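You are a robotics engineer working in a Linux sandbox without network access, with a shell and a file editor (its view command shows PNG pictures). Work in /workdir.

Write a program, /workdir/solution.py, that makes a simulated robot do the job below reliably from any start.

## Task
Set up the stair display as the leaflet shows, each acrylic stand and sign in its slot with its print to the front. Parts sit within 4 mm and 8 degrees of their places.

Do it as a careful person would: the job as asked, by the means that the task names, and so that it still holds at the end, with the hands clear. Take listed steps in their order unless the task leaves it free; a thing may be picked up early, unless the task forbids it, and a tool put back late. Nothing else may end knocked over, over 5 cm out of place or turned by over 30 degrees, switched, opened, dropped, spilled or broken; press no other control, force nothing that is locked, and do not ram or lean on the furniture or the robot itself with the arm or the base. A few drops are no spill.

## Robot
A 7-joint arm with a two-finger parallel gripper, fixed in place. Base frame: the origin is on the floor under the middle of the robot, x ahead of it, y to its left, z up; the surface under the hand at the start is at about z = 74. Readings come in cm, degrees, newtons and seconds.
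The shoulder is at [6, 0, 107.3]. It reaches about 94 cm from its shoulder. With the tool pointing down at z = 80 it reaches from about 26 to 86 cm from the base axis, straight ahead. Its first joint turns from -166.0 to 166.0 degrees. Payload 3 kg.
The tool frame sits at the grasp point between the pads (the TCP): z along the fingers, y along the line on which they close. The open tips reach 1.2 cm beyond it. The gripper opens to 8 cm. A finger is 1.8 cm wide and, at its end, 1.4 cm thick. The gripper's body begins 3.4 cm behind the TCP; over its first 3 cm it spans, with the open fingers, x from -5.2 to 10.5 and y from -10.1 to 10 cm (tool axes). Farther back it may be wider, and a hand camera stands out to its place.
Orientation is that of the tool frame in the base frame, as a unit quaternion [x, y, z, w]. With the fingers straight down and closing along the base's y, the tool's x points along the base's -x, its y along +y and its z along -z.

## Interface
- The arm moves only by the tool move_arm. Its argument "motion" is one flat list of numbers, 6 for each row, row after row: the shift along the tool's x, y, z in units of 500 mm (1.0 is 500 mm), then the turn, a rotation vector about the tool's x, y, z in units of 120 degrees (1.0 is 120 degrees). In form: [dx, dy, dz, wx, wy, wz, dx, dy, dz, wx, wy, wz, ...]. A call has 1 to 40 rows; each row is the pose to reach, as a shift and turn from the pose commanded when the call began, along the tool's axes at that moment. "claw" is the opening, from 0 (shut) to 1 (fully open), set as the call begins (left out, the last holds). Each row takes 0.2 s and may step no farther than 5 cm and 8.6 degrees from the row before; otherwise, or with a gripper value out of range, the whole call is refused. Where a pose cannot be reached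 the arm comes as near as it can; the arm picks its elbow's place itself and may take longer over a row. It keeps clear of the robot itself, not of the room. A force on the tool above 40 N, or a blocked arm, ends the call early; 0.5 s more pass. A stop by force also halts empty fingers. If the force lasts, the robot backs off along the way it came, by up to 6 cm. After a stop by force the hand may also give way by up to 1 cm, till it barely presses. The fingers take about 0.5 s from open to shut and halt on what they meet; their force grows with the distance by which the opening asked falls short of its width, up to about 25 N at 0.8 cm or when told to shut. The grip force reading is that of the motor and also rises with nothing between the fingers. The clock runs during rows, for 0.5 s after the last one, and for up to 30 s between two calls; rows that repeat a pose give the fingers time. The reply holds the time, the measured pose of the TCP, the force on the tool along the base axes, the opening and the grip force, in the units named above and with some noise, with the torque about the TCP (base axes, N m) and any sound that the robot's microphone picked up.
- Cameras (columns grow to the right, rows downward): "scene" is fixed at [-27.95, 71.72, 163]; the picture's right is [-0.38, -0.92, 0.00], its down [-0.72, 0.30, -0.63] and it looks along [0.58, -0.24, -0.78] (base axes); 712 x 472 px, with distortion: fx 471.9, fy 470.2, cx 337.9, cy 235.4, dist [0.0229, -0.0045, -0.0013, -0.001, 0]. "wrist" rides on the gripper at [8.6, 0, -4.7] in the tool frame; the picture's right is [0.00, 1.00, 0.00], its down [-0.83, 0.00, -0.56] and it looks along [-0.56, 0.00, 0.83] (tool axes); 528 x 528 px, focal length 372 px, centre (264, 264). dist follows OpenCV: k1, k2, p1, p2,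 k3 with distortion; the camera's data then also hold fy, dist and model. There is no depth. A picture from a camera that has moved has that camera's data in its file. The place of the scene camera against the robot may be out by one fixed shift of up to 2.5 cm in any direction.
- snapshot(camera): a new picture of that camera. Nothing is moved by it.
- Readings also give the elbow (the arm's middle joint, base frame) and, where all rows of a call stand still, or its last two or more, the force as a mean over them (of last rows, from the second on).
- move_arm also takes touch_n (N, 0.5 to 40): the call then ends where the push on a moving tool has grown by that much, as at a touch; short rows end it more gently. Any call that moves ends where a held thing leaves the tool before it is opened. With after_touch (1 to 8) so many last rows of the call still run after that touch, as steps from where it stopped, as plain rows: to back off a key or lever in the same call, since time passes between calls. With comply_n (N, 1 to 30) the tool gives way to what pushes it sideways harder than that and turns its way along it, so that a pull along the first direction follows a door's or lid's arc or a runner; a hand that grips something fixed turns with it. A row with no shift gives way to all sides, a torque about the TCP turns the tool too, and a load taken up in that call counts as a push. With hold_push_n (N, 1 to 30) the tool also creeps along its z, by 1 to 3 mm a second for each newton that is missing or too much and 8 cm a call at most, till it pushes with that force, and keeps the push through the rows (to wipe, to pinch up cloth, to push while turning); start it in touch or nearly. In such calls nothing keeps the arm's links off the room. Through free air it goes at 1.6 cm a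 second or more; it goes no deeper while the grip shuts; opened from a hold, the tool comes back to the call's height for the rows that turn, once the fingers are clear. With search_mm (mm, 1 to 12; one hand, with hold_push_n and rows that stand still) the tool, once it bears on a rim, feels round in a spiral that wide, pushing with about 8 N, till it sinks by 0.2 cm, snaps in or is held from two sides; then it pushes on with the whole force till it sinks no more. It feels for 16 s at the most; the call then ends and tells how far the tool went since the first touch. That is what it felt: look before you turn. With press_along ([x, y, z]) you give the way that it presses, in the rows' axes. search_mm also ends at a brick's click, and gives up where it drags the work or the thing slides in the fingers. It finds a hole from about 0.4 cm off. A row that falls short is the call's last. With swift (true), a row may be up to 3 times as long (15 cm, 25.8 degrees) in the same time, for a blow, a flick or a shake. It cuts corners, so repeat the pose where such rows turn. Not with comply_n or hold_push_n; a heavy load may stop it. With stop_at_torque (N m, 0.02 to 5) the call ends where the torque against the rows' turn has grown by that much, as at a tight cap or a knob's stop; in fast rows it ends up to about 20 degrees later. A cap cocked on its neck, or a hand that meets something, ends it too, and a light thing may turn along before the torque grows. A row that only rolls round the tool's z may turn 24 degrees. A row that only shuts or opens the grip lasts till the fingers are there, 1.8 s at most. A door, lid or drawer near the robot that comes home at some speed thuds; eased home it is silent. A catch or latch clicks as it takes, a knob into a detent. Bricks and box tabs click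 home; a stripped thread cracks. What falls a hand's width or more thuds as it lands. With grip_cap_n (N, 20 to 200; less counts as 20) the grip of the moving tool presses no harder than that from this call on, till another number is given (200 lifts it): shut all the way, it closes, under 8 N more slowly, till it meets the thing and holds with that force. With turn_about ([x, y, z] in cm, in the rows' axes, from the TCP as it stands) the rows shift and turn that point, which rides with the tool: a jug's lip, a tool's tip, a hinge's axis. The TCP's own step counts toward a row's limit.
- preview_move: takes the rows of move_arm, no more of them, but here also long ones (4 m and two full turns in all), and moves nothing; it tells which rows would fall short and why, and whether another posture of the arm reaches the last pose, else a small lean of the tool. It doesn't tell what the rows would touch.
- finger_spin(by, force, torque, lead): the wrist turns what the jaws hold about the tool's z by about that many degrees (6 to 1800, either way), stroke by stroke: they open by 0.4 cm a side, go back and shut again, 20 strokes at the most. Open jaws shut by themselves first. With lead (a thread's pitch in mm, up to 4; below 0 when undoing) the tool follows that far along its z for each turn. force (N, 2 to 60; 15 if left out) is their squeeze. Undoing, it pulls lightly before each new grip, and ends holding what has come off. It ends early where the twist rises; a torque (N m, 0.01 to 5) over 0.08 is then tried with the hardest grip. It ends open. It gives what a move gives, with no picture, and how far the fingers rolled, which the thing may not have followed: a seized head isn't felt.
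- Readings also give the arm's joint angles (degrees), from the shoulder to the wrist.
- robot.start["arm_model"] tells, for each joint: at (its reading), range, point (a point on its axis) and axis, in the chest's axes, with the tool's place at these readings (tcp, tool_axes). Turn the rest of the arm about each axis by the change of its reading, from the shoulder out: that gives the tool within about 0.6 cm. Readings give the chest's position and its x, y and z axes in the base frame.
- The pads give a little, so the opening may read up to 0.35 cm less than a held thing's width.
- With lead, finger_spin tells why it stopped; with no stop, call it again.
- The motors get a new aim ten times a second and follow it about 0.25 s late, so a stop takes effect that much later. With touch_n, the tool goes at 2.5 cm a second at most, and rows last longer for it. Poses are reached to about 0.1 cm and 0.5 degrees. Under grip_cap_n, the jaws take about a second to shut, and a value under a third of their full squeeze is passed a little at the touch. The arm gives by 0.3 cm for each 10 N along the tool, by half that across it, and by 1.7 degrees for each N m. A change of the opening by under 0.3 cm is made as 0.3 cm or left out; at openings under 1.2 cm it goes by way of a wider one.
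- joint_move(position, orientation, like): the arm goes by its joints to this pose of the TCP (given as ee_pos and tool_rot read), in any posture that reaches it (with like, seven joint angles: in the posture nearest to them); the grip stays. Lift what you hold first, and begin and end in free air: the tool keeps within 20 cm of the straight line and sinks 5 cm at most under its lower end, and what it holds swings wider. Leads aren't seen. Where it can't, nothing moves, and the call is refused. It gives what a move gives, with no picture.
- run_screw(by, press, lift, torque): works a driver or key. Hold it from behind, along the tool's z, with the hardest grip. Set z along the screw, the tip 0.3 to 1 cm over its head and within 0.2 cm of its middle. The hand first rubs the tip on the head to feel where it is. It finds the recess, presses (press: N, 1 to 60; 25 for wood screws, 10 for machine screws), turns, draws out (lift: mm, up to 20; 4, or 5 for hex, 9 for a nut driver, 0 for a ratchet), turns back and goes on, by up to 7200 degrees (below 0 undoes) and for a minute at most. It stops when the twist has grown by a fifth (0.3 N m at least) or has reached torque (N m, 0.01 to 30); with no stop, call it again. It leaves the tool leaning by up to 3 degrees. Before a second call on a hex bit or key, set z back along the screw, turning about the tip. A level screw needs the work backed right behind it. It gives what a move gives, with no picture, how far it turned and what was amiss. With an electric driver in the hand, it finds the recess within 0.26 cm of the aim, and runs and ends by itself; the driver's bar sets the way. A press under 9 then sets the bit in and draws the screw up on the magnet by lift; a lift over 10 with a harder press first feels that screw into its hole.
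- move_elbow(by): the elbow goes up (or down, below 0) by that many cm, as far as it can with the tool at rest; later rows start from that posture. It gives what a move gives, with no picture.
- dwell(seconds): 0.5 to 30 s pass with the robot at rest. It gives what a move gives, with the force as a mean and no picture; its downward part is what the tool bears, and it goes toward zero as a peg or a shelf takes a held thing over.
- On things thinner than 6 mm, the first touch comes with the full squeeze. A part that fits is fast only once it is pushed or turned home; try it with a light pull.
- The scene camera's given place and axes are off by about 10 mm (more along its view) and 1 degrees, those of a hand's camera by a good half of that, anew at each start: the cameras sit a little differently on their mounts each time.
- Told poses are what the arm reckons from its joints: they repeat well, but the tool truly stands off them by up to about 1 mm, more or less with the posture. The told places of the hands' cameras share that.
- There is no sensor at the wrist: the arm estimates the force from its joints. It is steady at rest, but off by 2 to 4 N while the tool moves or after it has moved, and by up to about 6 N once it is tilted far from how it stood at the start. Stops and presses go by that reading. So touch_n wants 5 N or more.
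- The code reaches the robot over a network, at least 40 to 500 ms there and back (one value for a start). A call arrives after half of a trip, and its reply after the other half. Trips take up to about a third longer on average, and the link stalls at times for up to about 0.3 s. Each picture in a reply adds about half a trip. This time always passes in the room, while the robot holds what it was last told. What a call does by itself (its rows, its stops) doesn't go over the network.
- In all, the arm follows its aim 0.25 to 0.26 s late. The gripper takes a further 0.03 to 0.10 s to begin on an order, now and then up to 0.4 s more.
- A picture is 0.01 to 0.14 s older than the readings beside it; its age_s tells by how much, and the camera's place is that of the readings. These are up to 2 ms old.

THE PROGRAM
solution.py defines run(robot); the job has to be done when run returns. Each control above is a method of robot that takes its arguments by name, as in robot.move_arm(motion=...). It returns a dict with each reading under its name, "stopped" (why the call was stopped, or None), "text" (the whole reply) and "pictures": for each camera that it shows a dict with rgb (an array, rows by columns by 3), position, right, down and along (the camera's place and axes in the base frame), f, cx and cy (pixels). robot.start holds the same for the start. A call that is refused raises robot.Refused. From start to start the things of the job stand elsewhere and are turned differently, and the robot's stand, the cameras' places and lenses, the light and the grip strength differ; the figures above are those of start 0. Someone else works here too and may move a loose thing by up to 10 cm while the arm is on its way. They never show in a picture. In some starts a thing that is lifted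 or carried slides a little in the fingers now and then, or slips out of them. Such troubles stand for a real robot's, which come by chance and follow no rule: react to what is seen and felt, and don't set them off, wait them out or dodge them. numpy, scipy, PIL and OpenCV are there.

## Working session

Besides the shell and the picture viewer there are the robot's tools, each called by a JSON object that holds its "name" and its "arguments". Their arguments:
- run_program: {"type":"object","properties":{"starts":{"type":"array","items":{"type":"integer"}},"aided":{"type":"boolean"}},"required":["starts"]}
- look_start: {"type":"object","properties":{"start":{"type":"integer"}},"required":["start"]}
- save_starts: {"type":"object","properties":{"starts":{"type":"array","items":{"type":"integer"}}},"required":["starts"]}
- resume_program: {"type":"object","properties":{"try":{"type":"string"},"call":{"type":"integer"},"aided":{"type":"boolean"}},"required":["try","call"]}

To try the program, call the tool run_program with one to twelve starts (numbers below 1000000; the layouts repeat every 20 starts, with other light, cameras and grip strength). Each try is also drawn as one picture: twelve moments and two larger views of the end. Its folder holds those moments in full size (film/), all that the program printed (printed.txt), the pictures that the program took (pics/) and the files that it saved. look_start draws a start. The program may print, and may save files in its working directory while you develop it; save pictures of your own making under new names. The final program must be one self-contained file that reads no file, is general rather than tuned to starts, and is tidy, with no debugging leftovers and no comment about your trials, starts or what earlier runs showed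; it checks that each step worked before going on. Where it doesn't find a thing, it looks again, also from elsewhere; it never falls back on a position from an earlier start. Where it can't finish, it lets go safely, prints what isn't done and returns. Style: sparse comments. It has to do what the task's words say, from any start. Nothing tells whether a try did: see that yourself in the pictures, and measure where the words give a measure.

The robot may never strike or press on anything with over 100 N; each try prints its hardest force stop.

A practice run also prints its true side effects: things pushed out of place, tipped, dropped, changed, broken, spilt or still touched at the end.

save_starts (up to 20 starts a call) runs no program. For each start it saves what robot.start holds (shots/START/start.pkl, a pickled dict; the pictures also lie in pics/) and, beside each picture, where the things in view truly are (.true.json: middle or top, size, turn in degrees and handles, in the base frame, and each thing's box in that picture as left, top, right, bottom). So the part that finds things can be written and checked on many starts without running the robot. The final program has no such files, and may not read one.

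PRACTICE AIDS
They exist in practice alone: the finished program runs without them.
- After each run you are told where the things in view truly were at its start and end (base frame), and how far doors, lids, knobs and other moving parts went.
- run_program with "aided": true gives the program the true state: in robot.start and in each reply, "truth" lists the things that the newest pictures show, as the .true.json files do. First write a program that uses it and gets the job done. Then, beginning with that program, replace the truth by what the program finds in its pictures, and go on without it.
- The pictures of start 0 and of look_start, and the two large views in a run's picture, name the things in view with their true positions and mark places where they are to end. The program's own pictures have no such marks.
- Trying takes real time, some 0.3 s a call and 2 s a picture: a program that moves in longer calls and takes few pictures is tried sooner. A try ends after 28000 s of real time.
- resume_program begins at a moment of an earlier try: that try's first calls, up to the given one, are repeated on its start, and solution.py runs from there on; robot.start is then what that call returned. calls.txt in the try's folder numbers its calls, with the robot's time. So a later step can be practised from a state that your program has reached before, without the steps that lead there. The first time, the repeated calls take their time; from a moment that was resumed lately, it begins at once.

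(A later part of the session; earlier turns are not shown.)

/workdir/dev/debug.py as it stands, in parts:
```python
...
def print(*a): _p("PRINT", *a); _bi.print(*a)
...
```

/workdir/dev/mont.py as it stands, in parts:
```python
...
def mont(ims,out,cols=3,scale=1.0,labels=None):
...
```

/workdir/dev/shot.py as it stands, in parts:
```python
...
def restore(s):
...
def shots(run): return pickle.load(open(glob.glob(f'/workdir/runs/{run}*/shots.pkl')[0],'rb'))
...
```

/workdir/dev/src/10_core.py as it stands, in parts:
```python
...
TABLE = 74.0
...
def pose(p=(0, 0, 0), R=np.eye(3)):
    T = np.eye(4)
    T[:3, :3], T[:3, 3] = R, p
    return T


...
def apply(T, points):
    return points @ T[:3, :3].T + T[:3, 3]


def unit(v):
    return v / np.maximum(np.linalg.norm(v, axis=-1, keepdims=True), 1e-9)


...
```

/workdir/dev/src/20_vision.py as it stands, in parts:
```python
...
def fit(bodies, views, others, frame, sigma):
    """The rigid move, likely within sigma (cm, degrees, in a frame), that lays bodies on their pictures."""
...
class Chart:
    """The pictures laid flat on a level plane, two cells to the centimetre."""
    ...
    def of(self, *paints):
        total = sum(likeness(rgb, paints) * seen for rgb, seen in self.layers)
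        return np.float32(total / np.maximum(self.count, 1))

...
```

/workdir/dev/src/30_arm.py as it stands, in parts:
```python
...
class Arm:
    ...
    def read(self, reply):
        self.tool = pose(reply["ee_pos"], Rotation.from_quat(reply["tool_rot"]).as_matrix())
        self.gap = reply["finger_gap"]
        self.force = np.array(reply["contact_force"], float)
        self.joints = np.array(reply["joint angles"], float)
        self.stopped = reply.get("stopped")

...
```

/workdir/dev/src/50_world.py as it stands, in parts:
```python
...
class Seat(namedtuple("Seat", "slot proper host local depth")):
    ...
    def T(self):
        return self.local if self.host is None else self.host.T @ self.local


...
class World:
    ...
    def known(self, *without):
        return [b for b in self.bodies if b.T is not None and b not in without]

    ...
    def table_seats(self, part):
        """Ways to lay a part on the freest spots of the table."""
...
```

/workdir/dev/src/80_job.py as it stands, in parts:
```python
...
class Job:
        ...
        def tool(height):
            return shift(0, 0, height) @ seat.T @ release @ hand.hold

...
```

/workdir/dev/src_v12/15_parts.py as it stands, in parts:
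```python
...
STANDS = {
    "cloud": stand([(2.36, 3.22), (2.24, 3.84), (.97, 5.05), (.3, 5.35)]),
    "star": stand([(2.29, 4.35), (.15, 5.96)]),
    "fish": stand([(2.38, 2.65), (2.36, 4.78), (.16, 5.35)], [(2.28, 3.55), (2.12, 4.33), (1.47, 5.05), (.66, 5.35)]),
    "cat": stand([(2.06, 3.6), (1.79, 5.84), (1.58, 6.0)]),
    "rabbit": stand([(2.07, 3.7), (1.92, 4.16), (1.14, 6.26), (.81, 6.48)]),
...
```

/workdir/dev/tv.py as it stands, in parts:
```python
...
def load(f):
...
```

View /workdir/v/a.png

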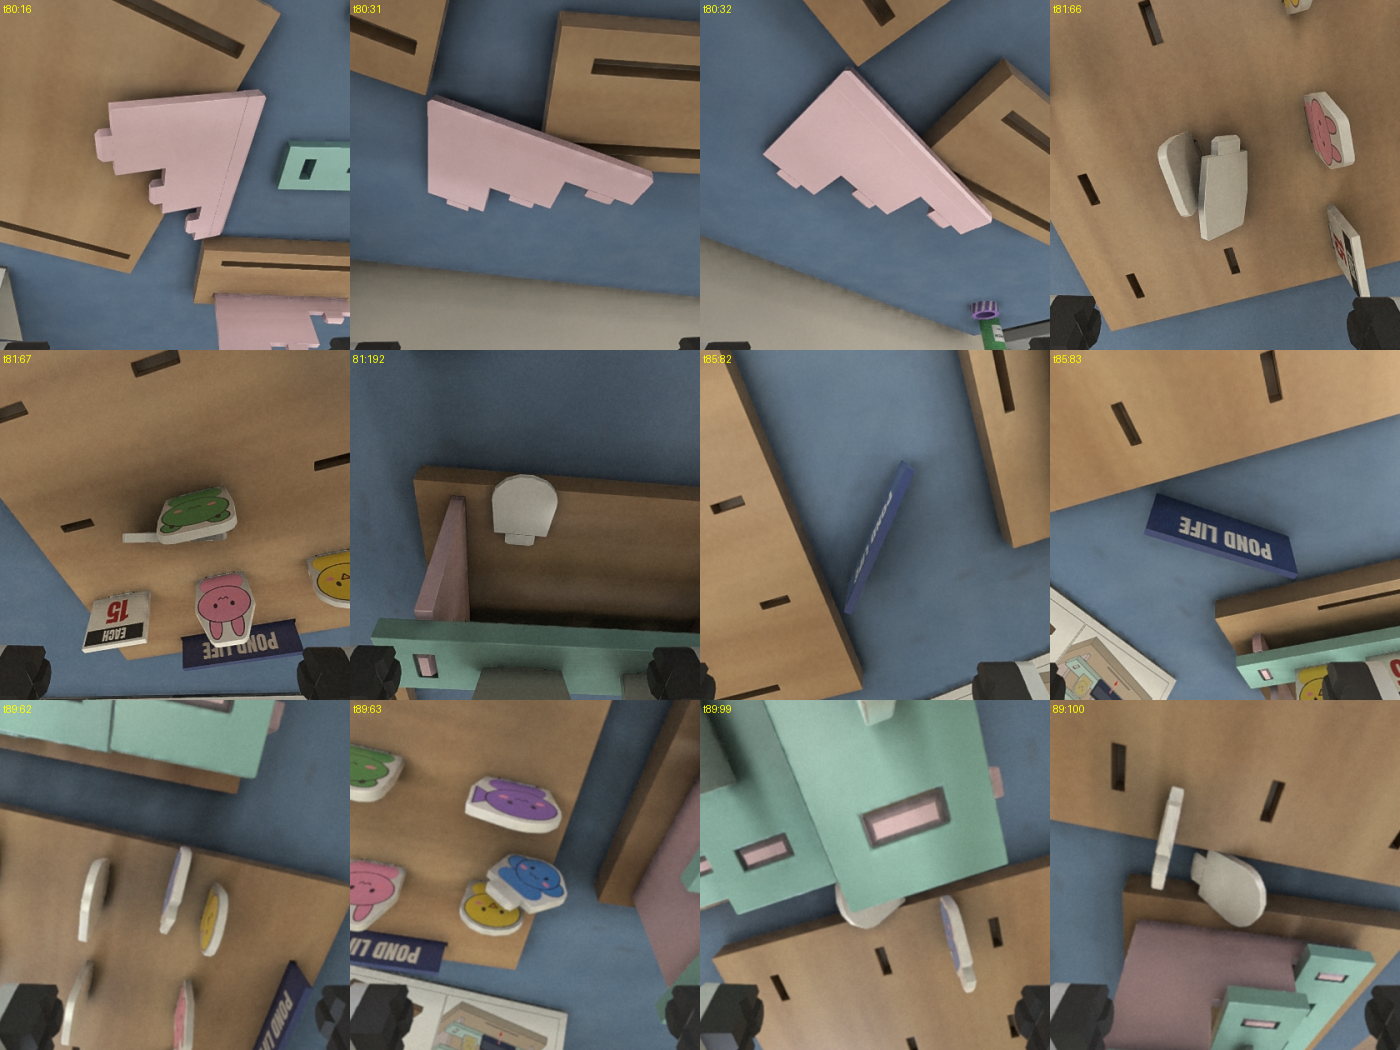

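```bash
cd /workdir && awk '/p2[2-9]\]|p3[0-3]\]/' runs/019_start89/log.txt | grep -v "pose_from\|found" | sed 's/stopped in row \([0-9]*\): the force[^[]*/r\1 /' | cut -c1-140 | head -50; echo; awk '/p20[4-9]\]|p21[0-9]\]/' runs/019_start81/log.txt | grep "STEP\|insert\|held\|PRINT\|picked" | cut -c1-130
```

```text
[73 148s p22]   held truth-est [-0.32  0.    0.35] tilt 3
[73 148s p22]   fit side panel+0 v1 q0.66/0.65 n73 [-0.13 -0.02  0.11] [ 0.1 -4.2 -0.4]
[73 148s p22]   fit base+0 v1 q0.89/0.89 n162 [-0.   -0.04 -0.01] [ 0.  -0.   0.2]
[75 151s p22]   stop: r7 [] [61.61, 32.62, 85.85] [1.9, -1.3, -0.5] 0.81
[76 153s p22]   stop: r6 [] [61.65, 32.64, 85.76] [3.3, -2.9, 1.7] 0.81
[77 156s p22]   insert True left 0.18 of - off [-0.01 -0.01] [ 5.6 -0.9  4.1]
[82 163s p24]   fit base+1 v1 q0.44/0.87 n295 [-0.   -0.02  0.02] [ 0. -0.  0.]
[82 163s p24]   fit side panel+0 v1 q0.28/0.31 n161 [-0.02  0.04  0.64] [-0.6  3.2 -1.9]
[82 163s p24]   fault side panel lost
[84 165s p25]   fit base+1 v2 q0.44/0.87 n586 [ 0.   -0.03  0.03] [ 0. -0.  0.]
[84 165s p25]   fit side panel+0 v2 q0.29/0.33 n322 [-0.03  0.05  0.65] [-0.9  3.3 -2. ]
[84 165s p25]   fault side panel lost
[84 165s p25] SEARCH side panel [56.2 32.3 80.3]
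[90 180s p28]   fit base+0 v3 q0.67/0.68 n1111 [-0.    0.01 -0.  ] [0. 0. 0.]
[90 180s p28]   fit tray+10 v3 q0.63/0.91 n359 [-0.02 -0.01 -0.  ] [0. 0. 0.]
[90 180s p28]   fit rack+1 v3 q0.87/0.91 n147 [ 0.04  0.06 -0.  ] [ 0.   0.  -0.1]
[90 180s p28]   fit shelf+0 v3 q0.93/0.94 n551 [ 0.   -0.04 -0.03] [-0.  0.  0.]
[90 180s p28]   fit shelf+0 v3 q0.94/0.93 n567 [ 0.   -0.03 -0.01] [-0.  0. -0.]
[90 180s p28]   fit shelf+0 v3 q0.93/0.93 n491 [-0.01 -0.04 -0.02] [-0.  0. -0.]
[94 188s p30] PRINT side panel: it did not stay in its slot
[95 188s p30] STEP side panel c0.0 w0.8 tcp[ 5.2 10.   0. ] tilt5/1 -> ('groove', -1) True rel0.2/0
[97 197s p31]   fit side panel+0 v1 q0.66/0.72 n145 [-0.   -0.02 -0.01] [-0. -0. -0.]
[101 204s p31]   picked gap 0.81 q [   2.   38.   32.  102.  -21.   52. -140.]
[103 206s p32]   held truth-est [-0.   -0.08  0.04] tilt 1
[103 206s p32]   fit side panel+0 v1 q0.65/0.64 n87 [ 0.02  0.02 -0.02] [ 0.2  0.3 -0.3]
[103 206s p32]   fit base+0 v1 q0.89/0.89 n142 [-0.02 -0.03  0.  ] [0.  0.  0.1]
[106 211s p32]   stop: r9 [] [61.28, 32.57, 86.06] [1.6, -1.0, 0.1] 0.81
[107 213s p32]   stop: r7 [] [61.37, 32.61, 85.89] [2.7, -0.9, 0.4] 0.81
[108 215s p32]   insert False left 0.58 of - off [0.41 0.07] [ 9.3 -1.  10.1]
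[112 219s p33]   held truth-est [-0.18 -0.04  0.25] tilt 2
[112 219s p33]   fit side panel+0 v1 q0.73/0.74 n85 [0.01 0.   0.01] [-0.  -2.5 -0. ]
[112 219s p33]   fit base+0 v1 q0.89/0.89 n137 [-0.02 -0.21  0.01] [ 0.  -0.   0.7]
[114 223s p33]   stop: r9 [] [60.92, 32.7, 86.05] [0.8, 2.7, 0.5] 0.81
[115 225s p33]   stop: r8 [] [61.09, 32.76, 85.72] [-1.7, 0.7, -0.8] 0.81
[116 227s p33]   insert False left 0.35 of - off [ 0.53 -0.01] [4.7 2.1 6.2]

[623 1364s p204] STEP name plate c6.6 w0.5 tcp[0.  4.2 0. ] tilt0/5 -> front True rel0.7/5
[629 1378s p205]   picked gap 0.38 q [  17.   39.   17.  105.  -18.   38. -107.]
[631 1383s p206]   held truth-est [ 0.04  0.06 -0.35] tilt 5
[634 1388s p207]   held truth-est [ 0.1   0.15 -0.32] tilt 5
[637 1393s p207]   insert False left 1.04 of - off [ 0.01 -0.09] [-2.1  0.2  1.5]
[642 1399s p207]   insert False left 1.04 of - off [ 0.01 -0.09] [-0.9  0.1  1. ]
[647 1406s p207]   insert False left 1.03 of - off [ 0.02 -0.08] [-0.8 -0.1  1.4]
[652 1412s p207]   insert False left 1.03 of - off [ 0.02 -0.06] [-1.5  0.3  2. ]
[657 1418s p207]   insert False left 1.05 of - off [ 0.02 -0.08] [-0.5  0.1  1.3]
[663 1427s p207]   insert False left 0.79 of - off [ 0.08 -0.06] [-0.5  1.3  0.6]
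[664 1428s p207] PRINT name plate: it does not go in
[666 1434s p208]   held truth-est [ 0.15 -0.05 -0.29] tilt 1
[670 1441s p208]   insert True left 0.29 of - off [0.02 0.06] [-4.4 -0.3  7.4]
[676 1448s p210] STEP name plate c6.6 w0.5 tcp[0.  4.2 0. ] tilt0/5 -> front True rel0.7/5
[682 1460s p211]   picked gap 0.42 q [ 36.  38.  -3. 106.   3.  36.  60.]
[684 1465s p212]   held truth-est [0.03 0.13 0.01] tilt 4
[687 1471s p213]   held truth-est [-0.05  0.08  0.02] tilt 5
[689 1475s p213]   insert True left -0.0 of - off [0.01 0.03] [-0.8  1.5 -0.6]
[698 1495s p216] PRINT Not in place: cat, rabbit, bird
```

```bash
cd /workdir && awk '/p3[4-9]\]/' runs/019_start89/log.txt | grep -v "pose_from\|found\|stop" | cut -c1-140 | head -22; python3 dev/shot.py 019_start89 a 22,24,33,34 1 2
```

```text
[120 231s p34]   held truth-est [-0.24  0.01  0.32] tilt 3
[120 231s p34]   fit side panel+0 v1 q0.69/0.71 n84 [0.01 0.   0.  ] [-0.1 -3.2  0. ]
[120 231s p34]   fit base+0 v1 q0.89/0.89 n130 [ 0.   -0.11 -0.01] [0.  0.  0.4]
[122 236s p34]   insert True left -0.02 of - off [-0.05  0.01] [ 0.3 -0.4  0.4]
[127 243s p36]   fit base+1 v1 q0.84/0.92 n292 [-0.   -0.02  0.03] [ 0. -0.  0.]
[127 243s p36]   fit side panel+0 v1 q0.79/0.81 n153 [0.   0.01 0.01] [-0.1  0.1  0.1]
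[128 243s p36] STEP side panel c2.3 w5.2 tcp[ 5.2  9.9 -0.2] tilt34/34 -> ('groove', 1) True rel0.2/0
[130 247s p37]   fit rack+1 v1 q0.69/0.82 n201 [-0.07 -0.08 -0.  ] [ 0.  -0.  -0.1]
[130 247s p37]   fit side panel+0 v1 q0.59/0.61 n97 [-0.01  0.   -0.01] [ 0.1  0.1 -0. ]
[134 255s p37]   picked gap 5.21 q [  27.   66.   17.   55.  -52.   37. -119.]
[137 265s p38]   held truth-est [0.07 0.02 0.08] tilt 2
[137 265s p38]   fit side panel+0 v1 q0.69/0.67 n114 [-0.01  0.01 -0.06] [0.1 0.3 0.1]
[137 265s p38]   fit base+1 v1 q0.93/0.93 n103 [-0.01 -0.01  0.01] [-0.   0.  -0.1]
[140 271s p38]   insert True left -0.02 of - off [0.03 0.01] [ 0.4 -0.6  0.1]
```

View /workdir/v/a.png

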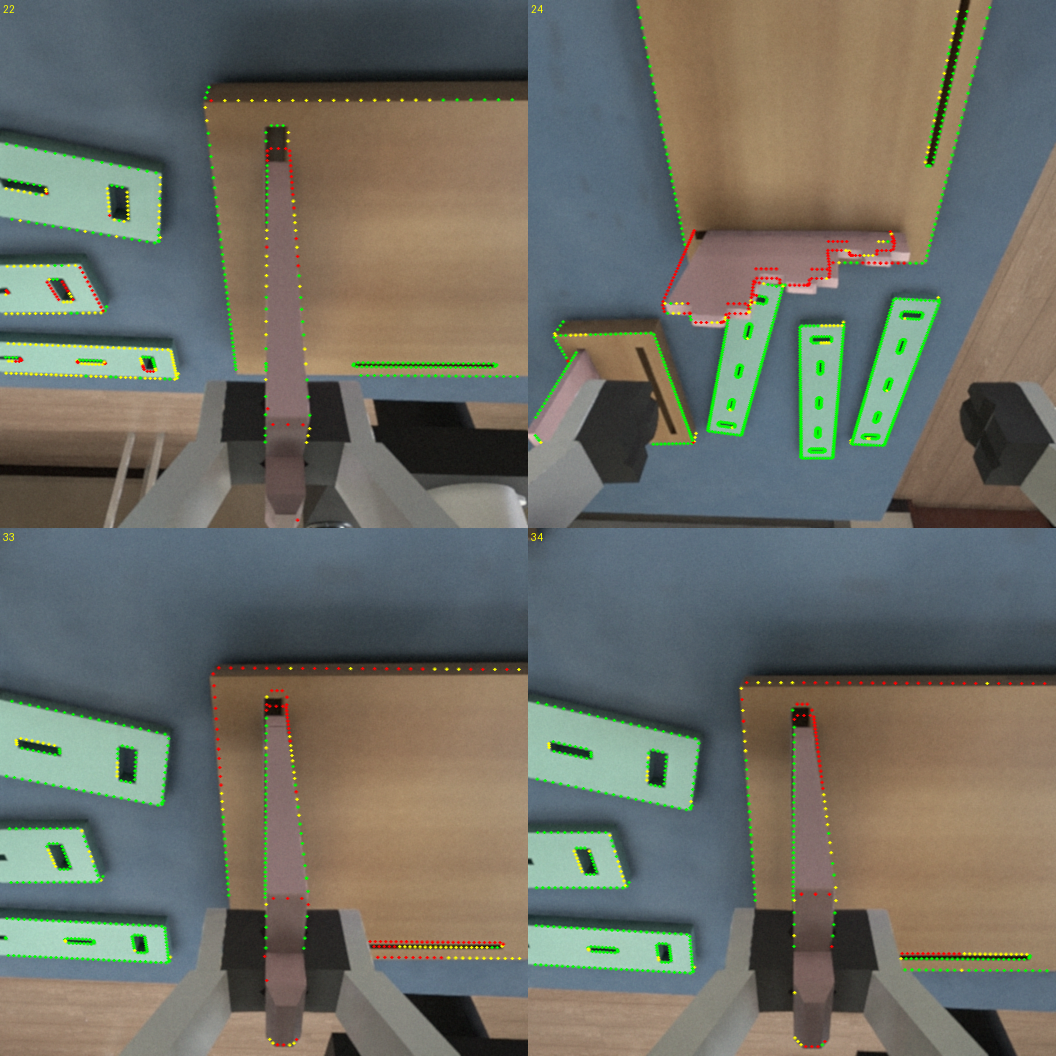

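```bash
cd /workdir && awk '/p20[5-8]\]/' runs/019_start81/log.txt | grep "fit\|held" | cut -c1-130; python3 dev/shot.py 019_start81 a 206,207,213 1.5 3 130,130,400,528
```

```text
[625 1371s p205]   fit tray+1 v1 q0.68/0.93 n164 [-0.    0.03 -0.  ] [-0.  0.  0.]
[625 1371s p205]   fit name plate+0 v1 q0.55/0.51 n110 [-0.01 -0.01  0.  ] [ 0.  -0.   0.1]
[631 1383s p206]   held truth-est [ 0.04  0.06 -0.35] tilt 5
[631 1383s p206]   fit name plate+0 v1 q0.64/0.67 n70 [-0.08  0.01 -0.05] [-0.1  0.4  0.1]
[631 1383s p206]   fit base+11 v1 q0.80/0.96 n572 [ 0.02  0.   -0.  ] [0. 0. 0.]
[634 1388s p207]   held truth-est [ 0.1   0.15 -0.32] tilt 5
[634 1388s p207]   fit name plate+0 v1 q0.65/0.65 n70 [-0.05 -0.   -0.03] [ 0.  -1.7 -0.1]
[634 1388s p207]   fit base+11 v1 q0.83/0.84 n160 [0.02 0.04 0.02] [-0.   0.  -0.1]
[666 1434s p208]   held truth-est [ 0.15 -0.05 -0.29] tilt 1
[666 1434s p208]   fit name plate+0 v1 q0.61/0.64 n70 [-0.01  0.01 -0.01] [-0.4 -0.9  0.1]
[666 1434s p208]   fit tray+0 v1 q0.95/0.95 n44 [-0.01 -0.04 -0.01] [0. 0. 0.]
```

View /workdir/v/a.png

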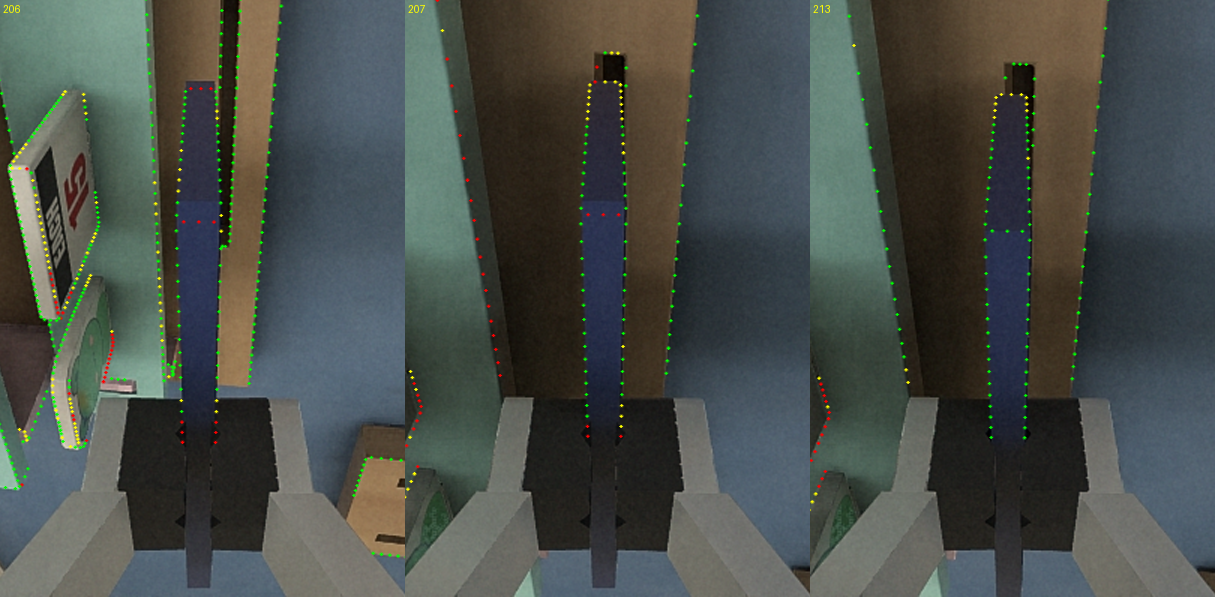

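```bash
cd /workdir && cat > dev/t29.py <<'EOF'
exec(open('/workdir/dev/shot.py').read())
from multiprocessing import Pool
def job(run):
    out=[]
    for i,s in enumerate(shots(run)):
        if s['held'] is None or not s['truth']: continue
        v,w=restore(s); part=w.bodies[s['held']]
        ts=[t for t in s['truth'] if part.name.split()[-1] in t['name']]
        if not ts: continue
        t=min(ts,key=lambda t:np.linalg.norm(t['centre']-part.middle))
        if np.linalg.norm(t['centre']-part.middle)>2: continue
        if part.name in STANDS and np.linalg.norm(t['centre']-part.middle)<.2 and i%3: continue
        across=v.tool[:3,1]; up=unit(Z-across*across[2]); frame=pose(v.tool[:3,3],np.array([np.cross(across,up),across,up]).T)
        sig=(.05,.04,.05,.4,1,.4),(.06,.04,.4,.4,2,.4),(.3,.05,.6,.6,8,.6)
        r=[]
        for sg in sig:
            f=fit([part],[v],w.known(part),frame,np.array(sg)); r.append((f.quality,*((t['centre']-apply(f.move,part.middle))@frame[:3,:3])))
        out.append((run,i+1,part.name,s['gap']>1,np.array(r),(t['centre']-part.middle)@frame[:3,:3]))
    return out
runs=[d.split('/')[-1] for d in sorted(glob.glob('/workdir/runs/01[3789]_*'))]
with Pool(2) as p: R=sum(p.map(job,runs),[])
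pickle.dump(R,open('/workdir/v/held.pkl','wb'))
EOF
OMP_NUM_THREADS=1 OPENBLAS_NUM_THREADS=1 python3 dev/t29.py; cat > dev/t30.py <<'EOF'
import pickle,numpy as np
R=pickle.load(open('/workdir/v/held.pkl','rb'))
kind=lambda r:(r[2] if r[2] in('shelf','side panel','name plate') else 'stand')+('/edge' if r[3] else '/face')
for k in sorted({kind(r) for r in R}):
    L=[r for r in R if kind(r)==k]; o=[]
    for m1,m2 in ((9,9),(.07,.07),(.04,.07),(.02,.05),(.01,.03),(0,.02)):
        E=[]
        for r in L:
            b=r[4][0]
            for c,m in zip(r[4][1:],(m1,m2)):
                if b[0]<.88 and c[0]>b[0]+m: b=c
            E.append(b[1:] if b[0]>.35 else r[5])
        E=abs(np.array(E)); o.append(f"{(E[:,0]>.2).sum()},{(E[:,2]>.25).sum()} {E[:,0].mean():.3f},{E[:,2].mean():.3f}")
    print(k,len(L),*o,sep=' | ')
EOF
python3 dev/t30.py
```

```text
name plate/face | 91 | 1,7 0.052,0.080 | 0,5 0.051,0.074 | 0,2 0.049,0.066 | 0,2 0.050,0.068 | 0,3 0.051,0.073 | 0,3 0.051,0.074
shelf/edge | 162 | 0,7 0.042,0.065 | 0,0 0.042,0.047 | 0,0 0.042,0.047 | 0,0 0.042,0.047 | 0,0 0.042,0.047 | 0,0 0.042,0.047
side panel/edge | 53 | 0,2 0.058,0.076 | 0,2 0.058,0.076 | 0,2 0.058,0.076 | 0,2 0.058,0.076 | 0,2 0.058,0.076 | 0,2 0.058,0.076
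side panel/face | 50 | 3,0 0.057,0.052 | 1,0 0.054,0.047 | 1,0 0.054,0.046 | 1,0 0.054,0.046 | 1,0 0.055,0.048 | 1,0 0.057,0.050
stand/edge | 68 | 1,3 0.055,0.084 | 0,0 0.052,0.051 | 0,0 0.052,0.052 | 0,0 0.052,0.052 | 0,0 0.052,0.054 | 0,0 0.055,0.055
stand/face | 111 | 0,2 0.047,0.059 | 0,0 0.045,0.056 | 0,0 0.047,0.057 | 0,1 0.052,0.062 | 2,2 0.057,0.069 | 2,2 0.058,0.073
```

```bash
cd /workdir && cat > dev/t31.py <<'EOF'
exec(open('/workdir/dev/shot.py').read())
ims=[]
for run in sys.argv[1:]:
    S=shots(run); k=[i for i,s in enumerate(S) if s['poses'][0] is not None][0]
    V=[restore(dict(s,mount=S[-1]['mount'],balance=S[-1]['balance']))[0] for s in S[:k]]; w=restore(S[k+6])[1]
    chart=Chart(V,TABLE,(-95,-95),(100,95)); t=chart.of('table')
    old=cv2.blur(t,(29,29))>.62
    new=cv2.erode(cv2.blur(t,(5,5)),cv2.getStructuringElement(cv2.MORPH_ELLIPSE,(25,25)))>.4
    im=np.uint8(np.dstack([t*255]*3)); im[old,0]=60; im[new,1]=120
    w.bare=chart.low+2*np.argwhere(old[::4,::4])
    for s in w.table_seats(w.stands[0]): cv2.circle(im,tuple(np.int32(2*(s.T[1::-1,3]-chart.low[::-1])).tolist()),3,(255,0,0),-1)
    ims.append(im[140:,60:][::-1,::-1].copy()); print(run,old.sum()//16,new.sum()//16)
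mont(ims,'/workdir/v/a.png',3,1.3,sys.argv[1:])
EOF
python3 dev/t31.py 019_start80 019_start89 017_start54 018_start76 017_start588 018_start77
```

```text
019_start80 1078 384
019_start89 1146 538
017_start54 1046 410
018_start76 1235 440
017_start588 915 429
018_start77 1025 461
```

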